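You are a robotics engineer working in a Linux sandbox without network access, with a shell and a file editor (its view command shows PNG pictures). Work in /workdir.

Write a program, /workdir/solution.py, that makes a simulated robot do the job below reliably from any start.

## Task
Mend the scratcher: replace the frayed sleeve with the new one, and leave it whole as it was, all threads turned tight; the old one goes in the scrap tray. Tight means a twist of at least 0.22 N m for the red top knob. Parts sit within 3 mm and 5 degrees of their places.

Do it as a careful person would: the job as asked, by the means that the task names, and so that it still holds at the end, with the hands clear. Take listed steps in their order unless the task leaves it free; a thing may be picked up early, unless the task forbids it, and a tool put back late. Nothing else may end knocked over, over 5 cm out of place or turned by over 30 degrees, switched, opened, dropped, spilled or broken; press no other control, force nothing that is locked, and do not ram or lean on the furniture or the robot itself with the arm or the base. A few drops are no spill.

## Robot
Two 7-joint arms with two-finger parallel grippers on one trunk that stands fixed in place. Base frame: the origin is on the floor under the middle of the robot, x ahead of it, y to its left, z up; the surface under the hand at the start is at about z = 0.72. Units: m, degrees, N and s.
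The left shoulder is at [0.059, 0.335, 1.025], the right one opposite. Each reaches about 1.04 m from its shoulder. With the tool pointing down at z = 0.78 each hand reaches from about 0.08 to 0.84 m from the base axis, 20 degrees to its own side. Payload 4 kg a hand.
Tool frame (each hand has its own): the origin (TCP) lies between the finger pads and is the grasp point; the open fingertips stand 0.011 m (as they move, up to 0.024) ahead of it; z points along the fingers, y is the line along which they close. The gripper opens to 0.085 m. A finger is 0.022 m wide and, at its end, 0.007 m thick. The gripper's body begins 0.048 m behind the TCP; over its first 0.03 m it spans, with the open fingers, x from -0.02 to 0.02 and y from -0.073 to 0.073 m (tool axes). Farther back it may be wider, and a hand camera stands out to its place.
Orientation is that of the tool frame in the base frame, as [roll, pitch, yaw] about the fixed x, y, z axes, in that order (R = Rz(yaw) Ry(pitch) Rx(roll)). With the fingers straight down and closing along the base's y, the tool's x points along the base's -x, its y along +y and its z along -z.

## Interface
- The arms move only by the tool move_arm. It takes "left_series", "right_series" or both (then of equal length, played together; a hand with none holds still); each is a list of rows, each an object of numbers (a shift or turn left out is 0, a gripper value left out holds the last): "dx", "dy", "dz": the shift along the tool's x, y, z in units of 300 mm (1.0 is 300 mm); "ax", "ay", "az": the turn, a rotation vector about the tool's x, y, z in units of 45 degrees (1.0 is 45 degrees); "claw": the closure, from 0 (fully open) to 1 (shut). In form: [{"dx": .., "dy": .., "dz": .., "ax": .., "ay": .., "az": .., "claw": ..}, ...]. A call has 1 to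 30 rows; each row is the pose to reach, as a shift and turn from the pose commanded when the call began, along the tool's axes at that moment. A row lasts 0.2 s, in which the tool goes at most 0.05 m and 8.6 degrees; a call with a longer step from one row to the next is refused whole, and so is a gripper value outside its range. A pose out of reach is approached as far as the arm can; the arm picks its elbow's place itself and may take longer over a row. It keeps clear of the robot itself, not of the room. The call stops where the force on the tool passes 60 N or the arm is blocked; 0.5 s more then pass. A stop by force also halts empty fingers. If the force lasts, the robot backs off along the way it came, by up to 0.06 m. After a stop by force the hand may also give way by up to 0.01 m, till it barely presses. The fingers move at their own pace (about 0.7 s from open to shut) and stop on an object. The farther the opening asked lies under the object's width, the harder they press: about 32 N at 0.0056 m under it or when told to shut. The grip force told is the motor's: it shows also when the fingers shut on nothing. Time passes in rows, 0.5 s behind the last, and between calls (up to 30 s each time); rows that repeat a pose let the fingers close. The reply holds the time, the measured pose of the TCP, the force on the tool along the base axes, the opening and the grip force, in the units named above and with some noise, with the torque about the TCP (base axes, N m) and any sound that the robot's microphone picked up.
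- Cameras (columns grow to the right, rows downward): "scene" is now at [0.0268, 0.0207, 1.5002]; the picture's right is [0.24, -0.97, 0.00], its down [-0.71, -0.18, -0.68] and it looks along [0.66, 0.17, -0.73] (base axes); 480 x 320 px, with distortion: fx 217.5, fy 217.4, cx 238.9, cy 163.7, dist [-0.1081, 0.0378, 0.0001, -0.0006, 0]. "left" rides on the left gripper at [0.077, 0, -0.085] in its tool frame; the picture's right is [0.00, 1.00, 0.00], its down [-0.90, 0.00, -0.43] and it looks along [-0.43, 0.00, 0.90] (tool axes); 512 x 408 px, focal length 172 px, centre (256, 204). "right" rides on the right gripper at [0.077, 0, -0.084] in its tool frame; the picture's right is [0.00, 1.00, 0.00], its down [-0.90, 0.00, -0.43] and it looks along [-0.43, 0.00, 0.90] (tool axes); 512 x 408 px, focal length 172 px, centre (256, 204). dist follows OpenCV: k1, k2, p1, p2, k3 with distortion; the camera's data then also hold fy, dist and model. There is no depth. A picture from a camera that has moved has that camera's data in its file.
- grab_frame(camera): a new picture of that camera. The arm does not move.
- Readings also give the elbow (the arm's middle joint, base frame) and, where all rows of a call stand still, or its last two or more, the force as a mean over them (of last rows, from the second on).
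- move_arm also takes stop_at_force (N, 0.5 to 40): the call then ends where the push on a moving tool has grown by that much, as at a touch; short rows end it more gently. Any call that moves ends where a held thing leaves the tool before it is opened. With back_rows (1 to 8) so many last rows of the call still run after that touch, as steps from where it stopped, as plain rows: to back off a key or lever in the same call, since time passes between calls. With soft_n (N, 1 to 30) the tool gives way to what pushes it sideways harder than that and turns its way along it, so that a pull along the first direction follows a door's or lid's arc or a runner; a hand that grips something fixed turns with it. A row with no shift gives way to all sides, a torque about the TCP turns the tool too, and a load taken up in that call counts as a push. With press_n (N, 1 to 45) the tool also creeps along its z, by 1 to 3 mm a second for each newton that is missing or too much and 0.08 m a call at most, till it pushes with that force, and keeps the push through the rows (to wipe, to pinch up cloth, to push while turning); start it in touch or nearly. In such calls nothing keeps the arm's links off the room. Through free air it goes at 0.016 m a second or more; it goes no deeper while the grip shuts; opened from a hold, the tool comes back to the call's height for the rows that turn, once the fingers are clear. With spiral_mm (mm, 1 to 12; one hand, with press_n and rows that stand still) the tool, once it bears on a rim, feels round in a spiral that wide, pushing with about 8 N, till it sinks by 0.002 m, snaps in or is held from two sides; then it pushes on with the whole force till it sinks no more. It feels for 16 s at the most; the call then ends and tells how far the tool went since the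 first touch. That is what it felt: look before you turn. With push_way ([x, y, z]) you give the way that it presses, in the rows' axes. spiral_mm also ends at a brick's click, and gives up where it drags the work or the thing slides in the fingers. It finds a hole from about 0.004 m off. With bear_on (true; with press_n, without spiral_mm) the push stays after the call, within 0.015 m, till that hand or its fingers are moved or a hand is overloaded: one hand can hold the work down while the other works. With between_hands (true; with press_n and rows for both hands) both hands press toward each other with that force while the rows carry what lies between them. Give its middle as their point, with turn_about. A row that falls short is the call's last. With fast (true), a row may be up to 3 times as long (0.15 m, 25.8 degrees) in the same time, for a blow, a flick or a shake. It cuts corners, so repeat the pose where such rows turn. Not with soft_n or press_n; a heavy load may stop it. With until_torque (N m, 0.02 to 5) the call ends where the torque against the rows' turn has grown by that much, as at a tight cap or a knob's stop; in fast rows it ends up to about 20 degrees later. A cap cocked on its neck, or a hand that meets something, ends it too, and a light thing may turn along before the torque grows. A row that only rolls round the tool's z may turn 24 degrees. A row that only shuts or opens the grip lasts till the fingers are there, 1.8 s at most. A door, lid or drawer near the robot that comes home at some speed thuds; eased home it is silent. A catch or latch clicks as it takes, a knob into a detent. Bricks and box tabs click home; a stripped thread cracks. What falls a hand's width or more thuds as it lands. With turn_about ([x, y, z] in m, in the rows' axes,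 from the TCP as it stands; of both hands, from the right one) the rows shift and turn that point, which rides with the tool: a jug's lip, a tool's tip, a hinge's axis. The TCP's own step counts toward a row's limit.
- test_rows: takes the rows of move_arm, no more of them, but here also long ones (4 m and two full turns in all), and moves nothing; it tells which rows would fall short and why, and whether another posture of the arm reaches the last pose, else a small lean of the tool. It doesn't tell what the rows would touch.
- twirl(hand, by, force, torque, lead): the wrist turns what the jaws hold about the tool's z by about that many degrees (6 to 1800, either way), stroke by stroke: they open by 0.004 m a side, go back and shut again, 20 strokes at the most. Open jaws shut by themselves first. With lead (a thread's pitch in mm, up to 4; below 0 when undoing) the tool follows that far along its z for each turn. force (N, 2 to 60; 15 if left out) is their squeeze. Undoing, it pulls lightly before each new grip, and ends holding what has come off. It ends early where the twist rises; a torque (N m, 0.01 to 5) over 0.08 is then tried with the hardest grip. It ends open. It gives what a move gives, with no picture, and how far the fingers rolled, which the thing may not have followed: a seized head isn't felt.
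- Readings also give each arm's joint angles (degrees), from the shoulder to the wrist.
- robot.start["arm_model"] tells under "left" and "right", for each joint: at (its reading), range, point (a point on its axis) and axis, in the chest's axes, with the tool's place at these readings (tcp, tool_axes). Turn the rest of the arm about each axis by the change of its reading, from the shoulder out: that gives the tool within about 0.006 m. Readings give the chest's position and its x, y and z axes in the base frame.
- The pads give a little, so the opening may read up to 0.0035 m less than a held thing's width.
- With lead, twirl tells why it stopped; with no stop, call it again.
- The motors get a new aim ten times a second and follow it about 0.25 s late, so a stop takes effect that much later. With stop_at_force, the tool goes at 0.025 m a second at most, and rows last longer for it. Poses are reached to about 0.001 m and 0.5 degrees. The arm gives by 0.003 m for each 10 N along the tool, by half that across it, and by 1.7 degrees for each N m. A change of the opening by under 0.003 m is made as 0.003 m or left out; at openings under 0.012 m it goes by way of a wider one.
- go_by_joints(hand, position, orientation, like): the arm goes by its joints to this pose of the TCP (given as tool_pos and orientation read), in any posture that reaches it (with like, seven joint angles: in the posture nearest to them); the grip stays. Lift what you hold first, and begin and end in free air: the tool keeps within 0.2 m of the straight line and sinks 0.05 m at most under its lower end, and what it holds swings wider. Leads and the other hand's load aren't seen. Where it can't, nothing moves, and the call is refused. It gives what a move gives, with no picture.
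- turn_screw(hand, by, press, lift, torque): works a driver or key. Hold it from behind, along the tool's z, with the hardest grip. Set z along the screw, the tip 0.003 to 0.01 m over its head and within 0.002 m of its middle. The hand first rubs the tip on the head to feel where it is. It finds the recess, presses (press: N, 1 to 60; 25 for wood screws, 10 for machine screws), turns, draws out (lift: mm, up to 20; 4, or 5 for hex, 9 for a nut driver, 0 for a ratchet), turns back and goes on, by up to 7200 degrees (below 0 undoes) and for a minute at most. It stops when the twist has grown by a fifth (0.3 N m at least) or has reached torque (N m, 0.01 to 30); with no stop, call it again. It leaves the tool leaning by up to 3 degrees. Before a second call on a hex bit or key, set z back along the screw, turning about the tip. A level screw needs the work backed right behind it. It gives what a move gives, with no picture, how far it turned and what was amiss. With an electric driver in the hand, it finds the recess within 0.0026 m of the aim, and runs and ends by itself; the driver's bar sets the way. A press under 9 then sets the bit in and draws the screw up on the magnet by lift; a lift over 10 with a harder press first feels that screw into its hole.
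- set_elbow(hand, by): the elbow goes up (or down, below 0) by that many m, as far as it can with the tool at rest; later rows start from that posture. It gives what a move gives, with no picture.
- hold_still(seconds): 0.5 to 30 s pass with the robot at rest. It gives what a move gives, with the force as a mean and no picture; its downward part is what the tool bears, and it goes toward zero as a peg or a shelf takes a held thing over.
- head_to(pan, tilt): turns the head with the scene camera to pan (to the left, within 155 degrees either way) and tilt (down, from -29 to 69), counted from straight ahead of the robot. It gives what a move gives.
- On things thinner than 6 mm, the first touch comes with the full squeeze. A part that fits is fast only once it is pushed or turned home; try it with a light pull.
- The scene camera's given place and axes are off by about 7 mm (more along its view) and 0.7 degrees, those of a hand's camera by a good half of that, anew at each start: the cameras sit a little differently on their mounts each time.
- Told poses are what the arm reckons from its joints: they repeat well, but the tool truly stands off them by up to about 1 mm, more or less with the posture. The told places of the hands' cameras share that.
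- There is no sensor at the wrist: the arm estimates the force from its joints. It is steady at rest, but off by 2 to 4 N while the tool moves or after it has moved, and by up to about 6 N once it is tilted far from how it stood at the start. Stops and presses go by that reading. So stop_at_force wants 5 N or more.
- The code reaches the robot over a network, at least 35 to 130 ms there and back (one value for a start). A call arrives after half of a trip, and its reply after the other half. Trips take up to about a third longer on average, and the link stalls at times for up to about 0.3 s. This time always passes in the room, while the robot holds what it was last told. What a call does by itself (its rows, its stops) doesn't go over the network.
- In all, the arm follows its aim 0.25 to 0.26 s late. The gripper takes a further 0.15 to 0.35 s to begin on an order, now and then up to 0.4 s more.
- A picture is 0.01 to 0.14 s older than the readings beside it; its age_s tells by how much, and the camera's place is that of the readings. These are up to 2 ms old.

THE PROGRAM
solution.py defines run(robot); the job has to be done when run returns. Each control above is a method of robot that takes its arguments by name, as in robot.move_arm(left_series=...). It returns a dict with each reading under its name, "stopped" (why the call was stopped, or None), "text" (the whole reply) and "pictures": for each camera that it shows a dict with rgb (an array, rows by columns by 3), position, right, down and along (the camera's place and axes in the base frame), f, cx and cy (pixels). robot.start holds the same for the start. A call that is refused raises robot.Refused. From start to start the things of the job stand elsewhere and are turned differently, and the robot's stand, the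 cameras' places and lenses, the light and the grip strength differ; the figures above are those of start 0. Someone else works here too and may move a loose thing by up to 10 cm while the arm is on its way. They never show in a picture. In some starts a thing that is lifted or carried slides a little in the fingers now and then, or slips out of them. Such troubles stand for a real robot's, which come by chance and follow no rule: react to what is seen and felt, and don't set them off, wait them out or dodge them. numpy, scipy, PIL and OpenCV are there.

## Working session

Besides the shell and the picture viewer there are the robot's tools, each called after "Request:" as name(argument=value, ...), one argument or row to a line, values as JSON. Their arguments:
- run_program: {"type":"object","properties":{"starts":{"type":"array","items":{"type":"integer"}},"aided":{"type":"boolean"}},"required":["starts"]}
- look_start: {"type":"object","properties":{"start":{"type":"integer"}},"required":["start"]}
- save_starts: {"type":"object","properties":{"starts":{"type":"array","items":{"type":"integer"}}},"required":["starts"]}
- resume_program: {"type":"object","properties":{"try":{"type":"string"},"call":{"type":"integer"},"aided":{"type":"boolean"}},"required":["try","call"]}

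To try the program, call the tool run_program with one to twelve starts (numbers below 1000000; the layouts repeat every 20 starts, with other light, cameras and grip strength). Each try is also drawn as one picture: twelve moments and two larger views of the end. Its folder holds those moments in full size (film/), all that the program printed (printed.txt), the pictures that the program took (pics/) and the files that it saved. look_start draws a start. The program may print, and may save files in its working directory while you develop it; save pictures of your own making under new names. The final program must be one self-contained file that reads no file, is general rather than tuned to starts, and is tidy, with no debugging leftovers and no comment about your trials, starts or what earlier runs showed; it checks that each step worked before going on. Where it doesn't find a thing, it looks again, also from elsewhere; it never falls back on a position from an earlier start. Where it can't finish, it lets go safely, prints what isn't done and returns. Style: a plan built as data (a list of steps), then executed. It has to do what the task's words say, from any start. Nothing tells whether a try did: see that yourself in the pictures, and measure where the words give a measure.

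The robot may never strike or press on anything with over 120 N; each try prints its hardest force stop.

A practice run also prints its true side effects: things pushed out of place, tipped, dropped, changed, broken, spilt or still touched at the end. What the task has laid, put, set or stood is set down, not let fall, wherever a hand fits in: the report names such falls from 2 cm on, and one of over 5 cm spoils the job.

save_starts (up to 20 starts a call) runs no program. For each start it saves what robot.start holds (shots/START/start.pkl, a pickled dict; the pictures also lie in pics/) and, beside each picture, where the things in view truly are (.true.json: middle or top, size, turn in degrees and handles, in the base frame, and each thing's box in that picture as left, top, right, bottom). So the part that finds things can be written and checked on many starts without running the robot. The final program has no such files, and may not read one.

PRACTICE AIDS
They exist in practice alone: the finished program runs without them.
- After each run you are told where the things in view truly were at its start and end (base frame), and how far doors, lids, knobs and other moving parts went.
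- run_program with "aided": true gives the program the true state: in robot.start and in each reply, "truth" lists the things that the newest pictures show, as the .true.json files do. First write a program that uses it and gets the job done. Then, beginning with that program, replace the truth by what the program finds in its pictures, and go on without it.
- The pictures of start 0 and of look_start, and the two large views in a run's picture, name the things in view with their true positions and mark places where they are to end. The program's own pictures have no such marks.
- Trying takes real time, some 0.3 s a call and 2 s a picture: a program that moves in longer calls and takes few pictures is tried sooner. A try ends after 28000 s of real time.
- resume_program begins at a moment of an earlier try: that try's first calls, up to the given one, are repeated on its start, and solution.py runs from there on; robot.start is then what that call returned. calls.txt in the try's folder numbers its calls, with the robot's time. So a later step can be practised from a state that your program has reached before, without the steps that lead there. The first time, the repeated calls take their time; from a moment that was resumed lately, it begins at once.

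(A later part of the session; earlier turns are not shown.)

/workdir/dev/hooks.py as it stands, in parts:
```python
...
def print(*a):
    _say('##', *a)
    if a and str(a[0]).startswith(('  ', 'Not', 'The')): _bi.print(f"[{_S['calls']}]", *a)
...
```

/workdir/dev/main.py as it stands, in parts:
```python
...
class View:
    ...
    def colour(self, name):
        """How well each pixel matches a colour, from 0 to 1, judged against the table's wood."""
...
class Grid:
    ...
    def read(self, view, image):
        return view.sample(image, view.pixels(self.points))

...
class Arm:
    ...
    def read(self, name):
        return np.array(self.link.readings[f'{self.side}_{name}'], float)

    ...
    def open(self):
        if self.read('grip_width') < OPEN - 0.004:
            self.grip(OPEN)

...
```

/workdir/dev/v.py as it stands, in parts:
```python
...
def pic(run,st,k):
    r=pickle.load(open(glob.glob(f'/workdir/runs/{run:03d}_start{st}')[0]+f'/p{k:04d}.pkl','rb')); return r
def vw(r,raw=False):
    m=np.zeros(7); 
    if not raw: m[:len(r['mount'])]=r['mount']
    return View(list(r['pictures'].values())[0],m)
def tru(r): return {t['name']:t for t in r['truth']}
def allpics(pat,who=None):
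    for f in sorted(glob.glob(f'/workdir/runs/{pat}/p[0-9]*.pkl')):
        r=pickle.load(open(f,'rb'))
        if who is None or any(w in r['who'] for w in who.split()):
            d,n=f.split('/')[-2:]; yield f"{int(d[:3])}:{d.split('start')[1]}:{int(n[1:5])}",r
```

```bash
cd /workdir && cat dev/hooks.py dev/v.py dev/show.py dev/lg.sh dev/ed.py dev/build.sh dev/exp_lay.py; ls dev runs
```

```text
# ================= development hooks =================
import traceback as _tb, pickle as _pk, sys as _sys, builtins as _bi, time as _time
_S = {'n': 0, 'truth': {}, 'link': None, 'calls': 0, 'rel': None}
_NAMES = {'red knob': 'red top knob'}
_log = open('log.txt', 'w', buffering=1)
def _say(*a):
    t = _S['link'].readings.get('time', 0) if _S['link'] else 0
    _bi.print(f"[{_S['calls']} {t:.0f}s]", *a, file=_log)
def print(*a):
    _say('##', *a)
    if a and str(a[0]).startswith(('  ', 'Not', 'The')): _bi.print(f"[{_S['calls']}]", *a)
def _true(part):
    t = _S['truth'].get(_NAMES.get(part.name, part.name))
    if t is None or 'centre' not in t: return None
    c = np.array(t['centre'])
    return c - UP * 0.0045 * np.cos(np.radians(t['tilt'])) if part.is_ball else c
def _mm(v): return '(' + ' '.join(f'{x*1e3:.1f}' for x in v) + ')'
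_call = Link.call
def _call2(self, control, **kw):
    _S['link'] = self; _S['calls'] += 1
    r = _call(self, control, **kw)
    if r.get('truth'): _S['truth'] = {t['name']: t for t in r['truth']}
    if control == 'grab_frame':
        job = _S.get('job'); cam = kw['camera']
        _pk.dump(dict(pictures=r['pictures'], truth=r.get('truth', []), who=[f.name for f in _tb.extract_stack()[-12:]],
                      mount=job.arms[cam].mount if job and cam != 'scene' else np.zeros(7),
                      readings={k: v for k, v in self.readings.items() if k.startswith(('left_', 'right_'))},
                      post=job.scene.post if job else None, parts={k: (p.place, p.centre, p.axis) for k, p in job.parts.items()} if job else None), open(f"p{_S['calls']:04d}.pkl", 'wb'))
    elif control == 'move_arm' and 'quiet' in _S:
        _S['quiet'].append(r[('left' if 'left_series' in kw else 'right') + '_ft_torque'][2])
    elif control == 'move_arm':
        h = 'left' if 'left_series' in kw else 'right'; job = _S.get('job'); arm = job.arms[h]; ex = ''
        if arm.load and _true(arm.load) is not None:
            t = _S['truth'][_NAMES.get(arm.load.name, arm.load.name)]
            ex = f" load err {_mm(arm.load_pose()[0] - _true(arm.load))} tilt {t['tilt']} est {lean_of(arm.load_pose()[1]):.1f}"
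        heard = [l for l in r['text'].split('\n') if 'heard' in l or 'since the first' in l]
        _say(' mv', next(n for n in (_sys._getframe(i).f_code.co_name for i in range(2, 12)) if n not in ('try_move', 'move', 'creep', 'play', 'call', '_call2', '<genexpr>')), h[0], len(kw[h + '_series']), r[h + '_tool_pos'], 'F', r[h + '_contact_force'], 'Tz', r[h + '_ft_torque'][2], 'w', r[h + '_grip_width'], r[h + '_grasp_force'],
             'J', [round(x) for x in r[h + '_joint angles']], 'ez', round(r[h + '_elbow'][2], 2), (r['stopped'] or '')[:90], *heard, ex)
    return r
Link.call = _call2
_init = Job.__init__
def _init2(self, robot):
    _S['job'] = self; _init(self, robot)
Job.__init__ = _init2
def _wrap_part(name):
    f = globals()[name]
    def g(view, part, *a, **k):
        r = f(view, part, *a, **k); t = _true(part); T = _S['truth'].get(_NAMES.get(part.name, part.name), {})
        if _sys._getframe(1).f_code.co_name != '<listcomp>' and _sys._getframe(1).f_code.co_name != 'knob_pose' or name != 'find_ball':
            _say(' see', name, part.name, 'NONE' if not r else f"{_mm(r.centre - t) if t is not None else np.round(r.centre, 4)} {r.score:.2f} lean {lean_of(r.axis):.0f}/{T.get('tilt')} h {heading_of(r.axis):.0f}")
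        return r
    globals()[name] = g
for _n in ('find_standing', 'find_ball', 'find_lying', 'knob_pose'): _wrap_part(_n)
_fp = find_plate
def find_plate(view, *a):
    r = _fp(view, *a); t = _S['truth'].get('scratcher base')
    _say(' see plate', 'head' if 'dist' in view.picture else 'hand', 'NONE' if not r else f"{_mm((r[0] - t['centre'])[:2]) if t else np.round(r[0], 4)} " + ' '.join(f'{x:.2f}' for x in r[2:]))
    return r
_cal = fit_mount
def fit_mount(*a):
    r = _cal(*a); t = _true(_S['job'].parts['knob'])
    _say(' see calib', len(a[0]), _mm(r[0][:3]), np.round(np.degrees(r[0][3:6]), 2), round(r[0][6], 3), _mm(r[1] - t) if t is not None else r[1], _mm([r[2]]))
    return r
_tl = Job.track_load
def _tl2(arm):
    b = arm.load_pose(); ok = _tl(arm); c, ax = arm.load_pose(); t = _true(arm.load)
    _say(' see load', arm.load.name, ok, 'change', _mm(c - b[0]), 'err', _mm(c - t) if t is not None else np.round(c, 4), f'lean {lean_of(ax):.1f}', 'true', _S['truth'].get(_NAMES.get(arm.load.name, arm.load.name), {}).get('tilt'))
    return ok
Job.track_load = staticmethod(_tl2)
_fst = find_stud
def find_stud(view, near):
    r = _fst(view, near); t = _S['truth'].get('scratcher base')
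    _say(' see stud', 'NONE' if not r else f"{_mm((r.centre - t['centre'])[:2]) if t else np.round(r.centre, 4)} {r.score:.2f}")
    return r
_tg = Job.tighten
def _tg2(self, arm, knob):
    _S['quiet'] = []; r = _tg(self, arm, knob); q = _S.pop('quiet')
    _say(' twist', r, ' '.join(f'{x:.2f}' for x in q)); return r
Job.tighten = _tg2
_fs = Scene.free_spot
def _fs2(self, arm, part, *a):
    t0 = _time.process_time(); r = _fs(self, arm, part, *a); _say(' spot', part.name, arm.side, np.round(r, 2), f'{_time.process_time() - t0:.1f}s'); return r
Scene.free_spot = _fs2
import pickle,glob,json,os
exec(''.join(open(f'/workdir/dev/src/{n}.py').read() for n in ('a_head','b_vision')))
np.set_printoptions(precision=4,suppress=True,linewidth=200)
P=make_parts()
def load(f):
    r=pickle.load(open(f,'rb')); return list(r['pictures'].values())[0],{t['name']:t for t in r.get('truth',[])}
def pic(run,st,k):
    r=pickle.load(open(glob.glob(f'/workdir/runs/{run:03d}_start{st}')[0]+f'/p{k:04d}.pkl','rb')); return r
def vw(r,raw=False):
    m=np.zeros(7); 
    if not raw: m[:len(r['mount'])]=r['mount']
    return View(list(r['pictures'].values())[0],m)
def tru(r): return {t['name']:t for t in r['truth']}
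def allpics(pat,who=None):
    for f in sorted(glob.glob(f'/workdir/runs/{pat}/p[0-9]*.pkl')):
        r=pickle.load(open(f,'rb'))
        if who is None or any(w in r['who'] for w in who.split()):
            d,n=f.split('/')[-2:]; yield f"{int(d[:3])}:{d.split('start')[1]}:{int(n[1:5])}",r
import cv2,numpy as np,sys,pickle,glob
cols=int(sys.argv[1]); sc=float(sys.argv[2]); ims=[]
for n in sys.argv[3:]:
    run,st,k=n.split(':'); d=glob.glob(f'/workdir/runs/{int(run):03d}_start{st}')[0]
    im=list(pickle.load(open(f'{d}/p{int(k):04d}.pkl','rb'))['pictures'].values())[0]['rgb'][...,::-1]
    c=np.zeros((408,512,3),np.uint8); h,w=min(408,im.shape[0]),min(512,im.shape[1]); c[:h,:w]=im[:h,:w]
    cv2.putText(c,n,(5,18),0,0.6,(0,255,255),2); ims.append(c)
while len(ims)%cols: ims.append(ims[0]*0)
m=np.vstack([np.hstack(ims[i:i+cols]) for i in range(0,len(ims),cols)])
cv2.imwrite('/workdir/pics/a.png',cv2.resize(m,None,fx=sc,fy=sc,interpolation=cv2.INTER_CUBIC if sc>1 else cv2.INTER_AREA))
awk -F'[][ ]' -v a=$2 -v b=$3 '$2>=a && $2<=b' runs/$1/log.txt | sed 's/mv _call2//; s/J \[.*ez \([0-9.]*\)/ez\1/; s/the force on the tool changed by as much as was asked; the[a-z ]*/FORCE /; s/stopped in row/STOP/' | cut -c1-${4:-230}
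def edit(p, pairs):
    p='/workdir/dev/src/'+p; s=open(p).read()
    for a,b in pairs:
        if isinstance(a,tuple):
            i=s.index(a[0]); j=s.index(a[1],i); s=s[:i]+b+s[j:]
        else:
            assert s.count(a)==1,(p,a,s.count(a)); s=s.replace(a,b)
    open(p,'w').write(s)
cd /workdir/dev; cat src/[a-z]_*.py > main.py
if [ "$1" = final ]; then cp main.py ../solution.py; else cat main.py hooks.py $@ > ../solution.py; fi
python3 -m pyflakes main.py 2>/dev/null; python3 -m py_compile ../solution.py; wc -l main.py; date

def run(robot):
    job = Job(robot); scene = job.scene; rng = np.random.default_rng(int(robot.start['left_tool_pos'][0] * 1e5))
    for title, action, arguments in PLAN[:3] + PLAN[4:5]:
        attempt(job, action, arguments)
    new = job.parts['new']
    for _ in range(3):
        job.link.look('scene')
    new.place, new.centre = 'table', _true(new)
    def lay(job, name):
        part = job.parts[name]
        arm = job.make_ready(part); job.reach_round(arm, part); job.close_on(arm, part)
        spot = scene.free_spot(arm, part, scene.post + rng.normal(size=3) * 0.15)
        h = scene.heading_for(arm, part, spot)
        job.carry(arm, spot, attitude(h, 65))
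        arm.move(arm.placing(spot + UP * 0.06, attitude(h + rng.uniform(-40, 40), -5)))
        arm.lower(0.08); arm.load = None; arm.open(); arm.move(arm.shifted(UP * 0.1))
        arm.look(); part.place, part.centre, part.axis = 'table', _true(part), level(h)
    attempt(job, lay, ('new',)); attempt(job, lay, ('blue',)); attempt(job, Job.put_aside, ('collar',)); attempt(job, lay, ('frayed',))
    def lay_data(job):
        for name in ('new', 'blue', 'frayed'):
            part = job.parts[name]; arm = job.nearest_arm(part.centre)
            for ahead, low in ((0.03, 0.14), (0.0, 0.09), (0.06, 0.09)):
                job.view_from_above(arm, part, part.centre, ahead, lowest=TABLE + low)
        for y in (-0.35, 0, 0.35):
            for x in (0.68, 0.42):
                st = np.array([x, y, TABLE]); job.view_from_above(job.nearest_arm(st), new, st, 0.08)
        job.stand_clear(); job.link.look('scene')
    attempt(job, lay_data, ())
dev:
build.sh
e1.py
e10.py
e11.py
e2.py
e3.py
e4.py
e5.py
e6.py
e7.py
e8.py
e9.py
ed.py
ev_head.py
ev_held.py
ev_plate.py
ev_stand.py
ev_stand2.py
exp_lay.py
exp_torque.py
hooks.py
kin.py
lg.sh
lib0.py
line.py
main.py
mont.py
quiet.sh
show.py
src
src_v2
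t1.py
t2.py
t3.py
t4.py
t5.py
t6.py
t_cal.py
t_head.py
t_map.py
turns.py
v.py

runs:
002_start0
003_start0
004_start0
005_start0
006_start0
007_start0
008_start0
009_start0
010_start0
011_start0
012_start0
013_start0
014_start0
015_start0
015_start12
015_start7
016_start0
016_start12
016_start19
016_start7
017_start0
017_start1
017_start12
017_start19
017_start2
017_start3
018_start2
019_start12
019_start19
019_start3
019_start5
019_start7
019_start9
020_start19
021_start1
021_start12
021_start19
021_start4
021_start5
021_start6
021_start7
021_start8
022_start10
022_start11
022_start13
022_start14
022_start15
022_start21
022_start23
022_start6
```

```bash
cd /workdir && cat > /tmp/a.py <<'E'
exec(open('/workdir/dev/v.py').read())
for k,r in allpics('022_*','lay_data'):
    T=tru(r)
    print(k,list(r['pictures'])[0],np.round(list(r['pictures'].values())[0]['position'],2),[(n[:4],T[n]['tilt'],T[n]['yaw'],np.round(T[n]['centre'],2).tolist()) for n in ('new sleeve','blue sleeve','frayed sleeve') if n in T])
E
python3 /tmp/a.py | cut -c1-220 | awk 'NR%4==1'; python3 /tmp/a.py | wc -l
```

```text
22:10:187 left [0.63 0.3  0.97] [('new ', 90, -137.0, [0.65, 0.08, 0.03]), ('blue', 90, -177.0, [0.5, 0.34, 0.75]), ('fray', 90, -173.0, [0.46, -0.01, 0.75])]
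22:10:195 left [0.5  0.34 0.92] [('new ', 90, -137.0, [0.65, 0.08, 0.03]), ('blue', 90, -177.0, [0.5, 0.34, 0.75]), ('fray', 90, -173.0, [0.46, -0.01, 0.75])]
22:10:203 left [0.46 0.05 0.92] [('new ', 90, -137.0, [0.65, 0.08, 0.03]), ('blue', 90, -177.0, [0.5, 0.34, 0.75]), ('fray', 90, -173.0, [0.46, -0.01, 0.75])]
22:10:212 right [ 0.43 -0.08  1.1 ] [('new ', 90, -137.0, [0.65, 0.08, 0.03]), ('blue', 90, -177.0, [0.5, 0.34, 0.75]), ('fray', 90, -173.0, [0.46, -0.01, 0.75])]
22:11:165 right [ 0.4  -0.21  0.97] [('new ', 90, 19.0, [0.4, -0.18, 0.75]), ('blue', 90, -157.0, [0.4, 0.05, 0.75]), ('fray', 90, -56.0, [0.73, -0.09, 0.75])]
22:11:173 right [0.4  0.05 0.92] [('new ', 90, 19.0, [0.4, -0.18, 0.75]), ('blue', 90, -157.0, [0.4, 0.05, 0.75]), ('fray', 90, -56.0, [0.73, -0.09, 0.75])]
22:11:181 right [ 0.56 -0.06  0.95] [('new ', 90, 19.0, [0.4, -0.18, 0.75]), ('blue', 90, -157.0, [0.4, 0.05, 0.75]), ('fray', 90, -56.0, [0.73, -0.09, 0.75])]
22:11:189 right [ 0.43 -0.08  1.1 ] [('new ', 90, 19.0, [0.4, -0.18, 0.75]), ('blue', 90, -157.0, [0.4, 0.05, 0.75]), ('fray', 90, -56.0, [0.73, -0.09, 0.75])]
22:13:184 left [0.32 0.17 0.97] [('new ', 90, 42.0, [0.32, 0.14, 0.75]), ('blue', 90, -165.0, [0.39, -0.41, 0.75]), ('fray', 90, 175.0, [0.58, 0.02, 0.75])]
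22:13:193 right [ 0.39 -0.41  0.92] [('new ', 90, 42.0, [0.32, 0.14, 0.75]), ('blue', 90, -165.0, [0.39, -0.41, 0.75]), ('fray', 90, 175.0, [0.58, 0.02, 0.75])]
22:13:201 right [ 0.57 -0.04  0.92] [('new ', 90, 42.0, [0.32, 0.14, 0.75]), ('blue', 90, -165.0, [0.39, -0.41, 0.75]), ('fray', 90, 175.0, [0.58, 0.02, 0.75])]
22:13:209 right [ 0.43 -0.08  1.1 ] [('new ', 90, 42.0, [0.32, 0.14, 0.75]), ('blue', 90, -165.0, [0.39, -0.41, 0.75]), ('fray', 90, 175.0, [0.58, 0.02, 0.75])]
22:14:190 right [ 0.56 -0.18  0.97] [('new ', 90, 15.0, [0.57, -0.16, 0.75]), ('blue', 90, 153.0, [0.42, -0.13, 0.75]), ('fray', 90, -174.0, [0.7, -0.03, 0.75])]
22:14:198 right [ 0.42 -0.13  0.92] [('new ', 90, 15.0, [0.57, -0.16, 0.75]), ('blue', 90, 153.0, [0.42, -0.13, 0.75]), ('fray', 90, -174.0, [0.7, -0.03, 0.75])]
22:14:207 left [0.51 0.13 0.95] [('new ', 90, 15.0, [0.57, -0.16, 0.75]), ('blue', 90, 153.0, [0.42, -0.13, 0.75]), ('fray', 90, -174.0, [0.7, -0.03, 0.75])]
22:14:216 right [ 0.43 -0.08  1.1 ] [('new ', 90, 15.0, [0.57, -0.16, 0.75]), ('blue', 90, 153.0, [0.42, -0.13, 0.75]), ('fray', 90, -174.0, [0.7, -0.03, 0.75])]
22:15:167 right [ 0.42 -0.46  0.97] [('new ', 90, 170.0, [0.44, -0.44, 0.75]), ('blue', 90, 140.0, [0.65, -0.05, 0.75]), ('fray', 90, 120.0, [0.78, -0.16, 0.75])]
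22:15:175 right [ 0.65 -0.05  0.92] [('new ', 90, 170.0, [0.44, -0.44, 0.75]), ('blue', 90, 140.0, [0.65, -0.05, 0.75]), ('fray', 90, 120.0, [0.78, -0.16, 0.75])]
22:15:183 right [ 0.51 -0.27  0.95] [('new ', 90, 170.0, [0.44, -0.44, 0.75]), ('blue', 90, 140.0, [0.65, -0.05, 0.75]), ('fray', 90, 120.0, [0.78, -0.16, 0.75])]
22:15:191 right [ 0.43 -0.08  1.1 ] [('new ', 90, 170.0, [0.44, -0.44, 0.75]), ('blue', 90, 140.0, [0.65, -0.05, 0.75]), ('fray', 90, 120.0, [0.78, -0.16, 0.75])]
22:21:149 right [0.5  0.02 0.97] [('new ', 90, -30.0, [0.5, 0.05, 0.75]), ('blue', 90, -81.0, [0.72, -0.37, 0.75]), ('fray', 90, 15.0, [0.44, -0.35, 0.75])]
22:21:157 right [ 0.72 -0.37  0.92] [('new ', 90, -30.0, [0.5, 0.05, 0.75]), ('blue', 90, -81.0, [0.72, -0.37, 0.75]), ('fray', 90, 15.0, [0.44, -0.35, 0.75])]
22:21:165 right [ 0.41 -0.4   0.92] [('new ', 90, -30.0, [0.5, 0.05, 0.75]), ('blue', 90, -81.0, [0.72, -0.37, 0.75]), ('fray', 90, 15.0, [0.44, -0.35, 0.75])]
22:21:173 right [ 0.43 -0.08  1.1 ] [('new ', 90, -30.0, [0.5, 0.05, 0.75]), ('blue', 90, -81.0, [0.72, -0.37, 0.75]), ('fray', 90, 15.0, [0.44, -0.35, 0.75])]
22:23:178 right [ 0.72 -0.29  0.97] [('new ', 90, 152.0, [0.74, -0.27, 0.75]), ('blue', 90, -20.0, [0.71, -0.04, 0.75]), ('fray', 90, -22.0, [0.56, -0.41, 0.75])]
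22:23:186 right [ 0.55 -0.1   1.01] [('new ', 90, 152.0, [0.74, -0.27, 0.75]), ('blue', 90, -20.0, [0.71, -0.04, 0.75]), ('fray', 90, -22.0, [0.56, -0.41, 0.75])]
22:23:194 right [ 0.52 -0.45  0.92] [('new ', 90, 152.0, [0.74, -0.27, 0.75]), ('blue', 90, -20.0, [0.71, -0.04, 0.75]), ('fray', 90, -22.0, [0.56, -0.41, 0.75])]
22:23:202 right [ 0.43 -0.08  1.1 ] [('new ', 90, 152.0, [0.74, -0.27, 0.75]), ('blue', 90, -20.0, [0.71, -0.04, 0.75]), ('fray', 90, -22.0, [0.56, -0.41, 0.75])]
22:6:170 right [ 0.74 -0.07  0.97] [('new ', 90, -18.0, [0.76, -0.04, 0.75]), ('blue', 90, 14.0, [0.42, 0.07, 0.75]), ('fray', 90, 52.0, [0.61, 0.14, 0.75])]
22:6:179 left [0.42 0.07 0.92] [('new ', 90, -18.0, [0.76, -0.04, 0.75]), ('blue', 90, 14.0, [0.42, 0.07, 0.75]), ('fray', 90, 52.0, [0.61, 0.14, 0.75])]
22:6:187 left [0.58 0.2  0.92] [('new ', 90, -18.0, [0.76, -0.04, 0.75]), ('blue', 90, 14.0, [0.42, 0.07, 0.75]), ('fray', 90, 52.0, [0.61, 0.14, 0.75])]
22:6:196 right [ 0.43 -0.08  1.1 ] [('new ', 90, -18.0, [0.76, -0.04, 0.75]), ('blue', 90, 14.0, [0.42, 0.07, 0.75]), ('fray', 90, 52.0, [0.61, 0.14, 0.75])]
128
```

```bash
cd /workdir && python3 dev/show.py 4 0.9 22:11:165 22:11:173 22:11:181 22:11:189 22:14:190 22:14:207 22:14:216 22:6:170 22:6:187 22:6:196 22:23:178 22:21:165
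```

```text
(no output)
```

View /workdir/pics/a.png

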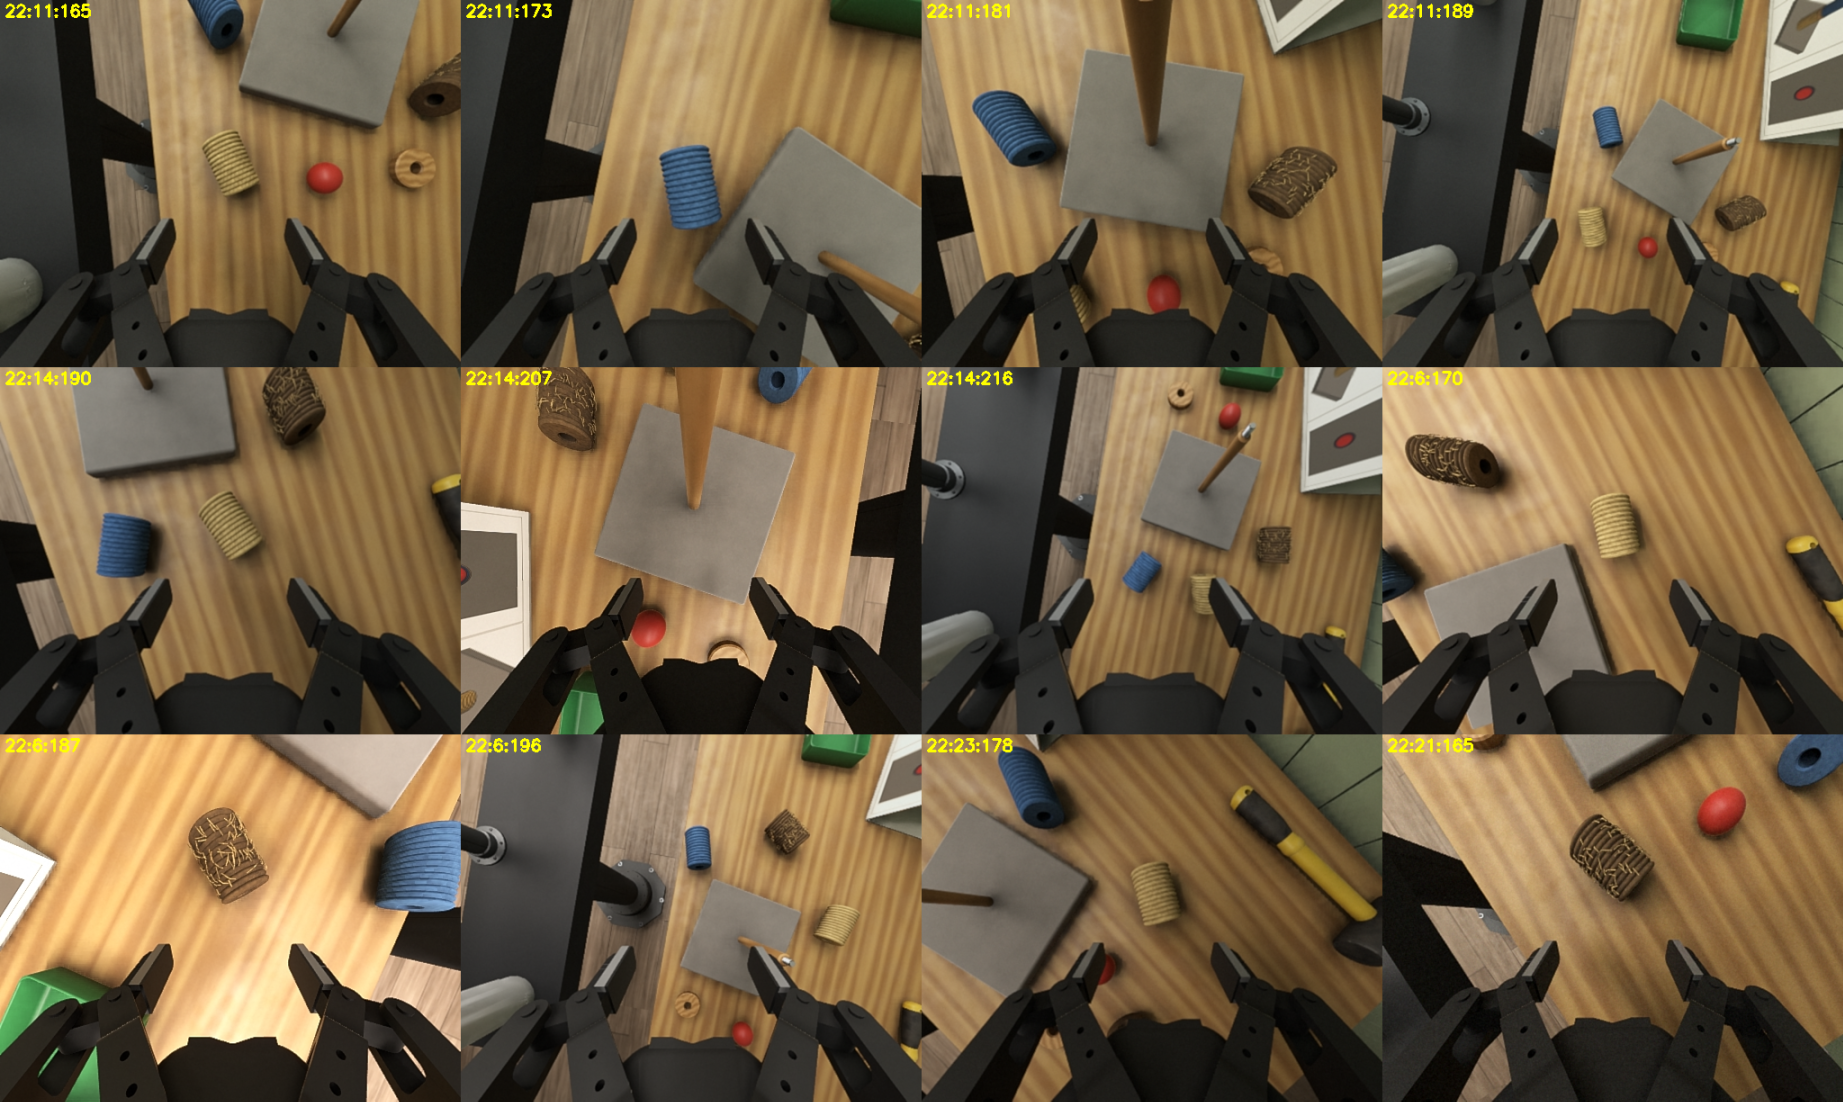

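```bash
cd /workdir && cat > /tmp/a.py <<'E'
exec(open('/workdir/dev/v.py').read())
ims=[]
for n in '22:11:165 22:11:189 22:14:216 22:6:196 22:23:178 22:21:165 22:23:202 22:13:209'.split():
    r=pic(*map(int,n.split(':'))); v=vw(r)
    g=np.log(v.picture['rgb'].astype(np.float32).mean(2)+12)
    band=cv2.GaussianBlur(g,(0,0),0.6)-cv2.GaussianBlur(g,(0,0),1.3)
    e=cv2.medianBlur(cv2.GaussianBlur(abs(band),(0,0),1.0),5)
    ims.append(np.hstack([v.picture['rgb'][...,::-1],cv2.cvtColor(np.clip(e*255/0.04,0,255).astype(np.uint8),cv2.COLOR_GRAY2BGR),(np.dstack([v.colour('blue'),v.colour('beige'),v.colour('brown')])*255).astype(np.uint8)])[:300])
m=np.vstack(ims[:4]); m2=np.vstack(ims[4:])
cv2.imwrite('/workdir/pics/a.png',m);cv2.imwrite('/workdir/pics/b.png',m2)
E
python3 /tmp/a.py
```

```text
(no output)
```

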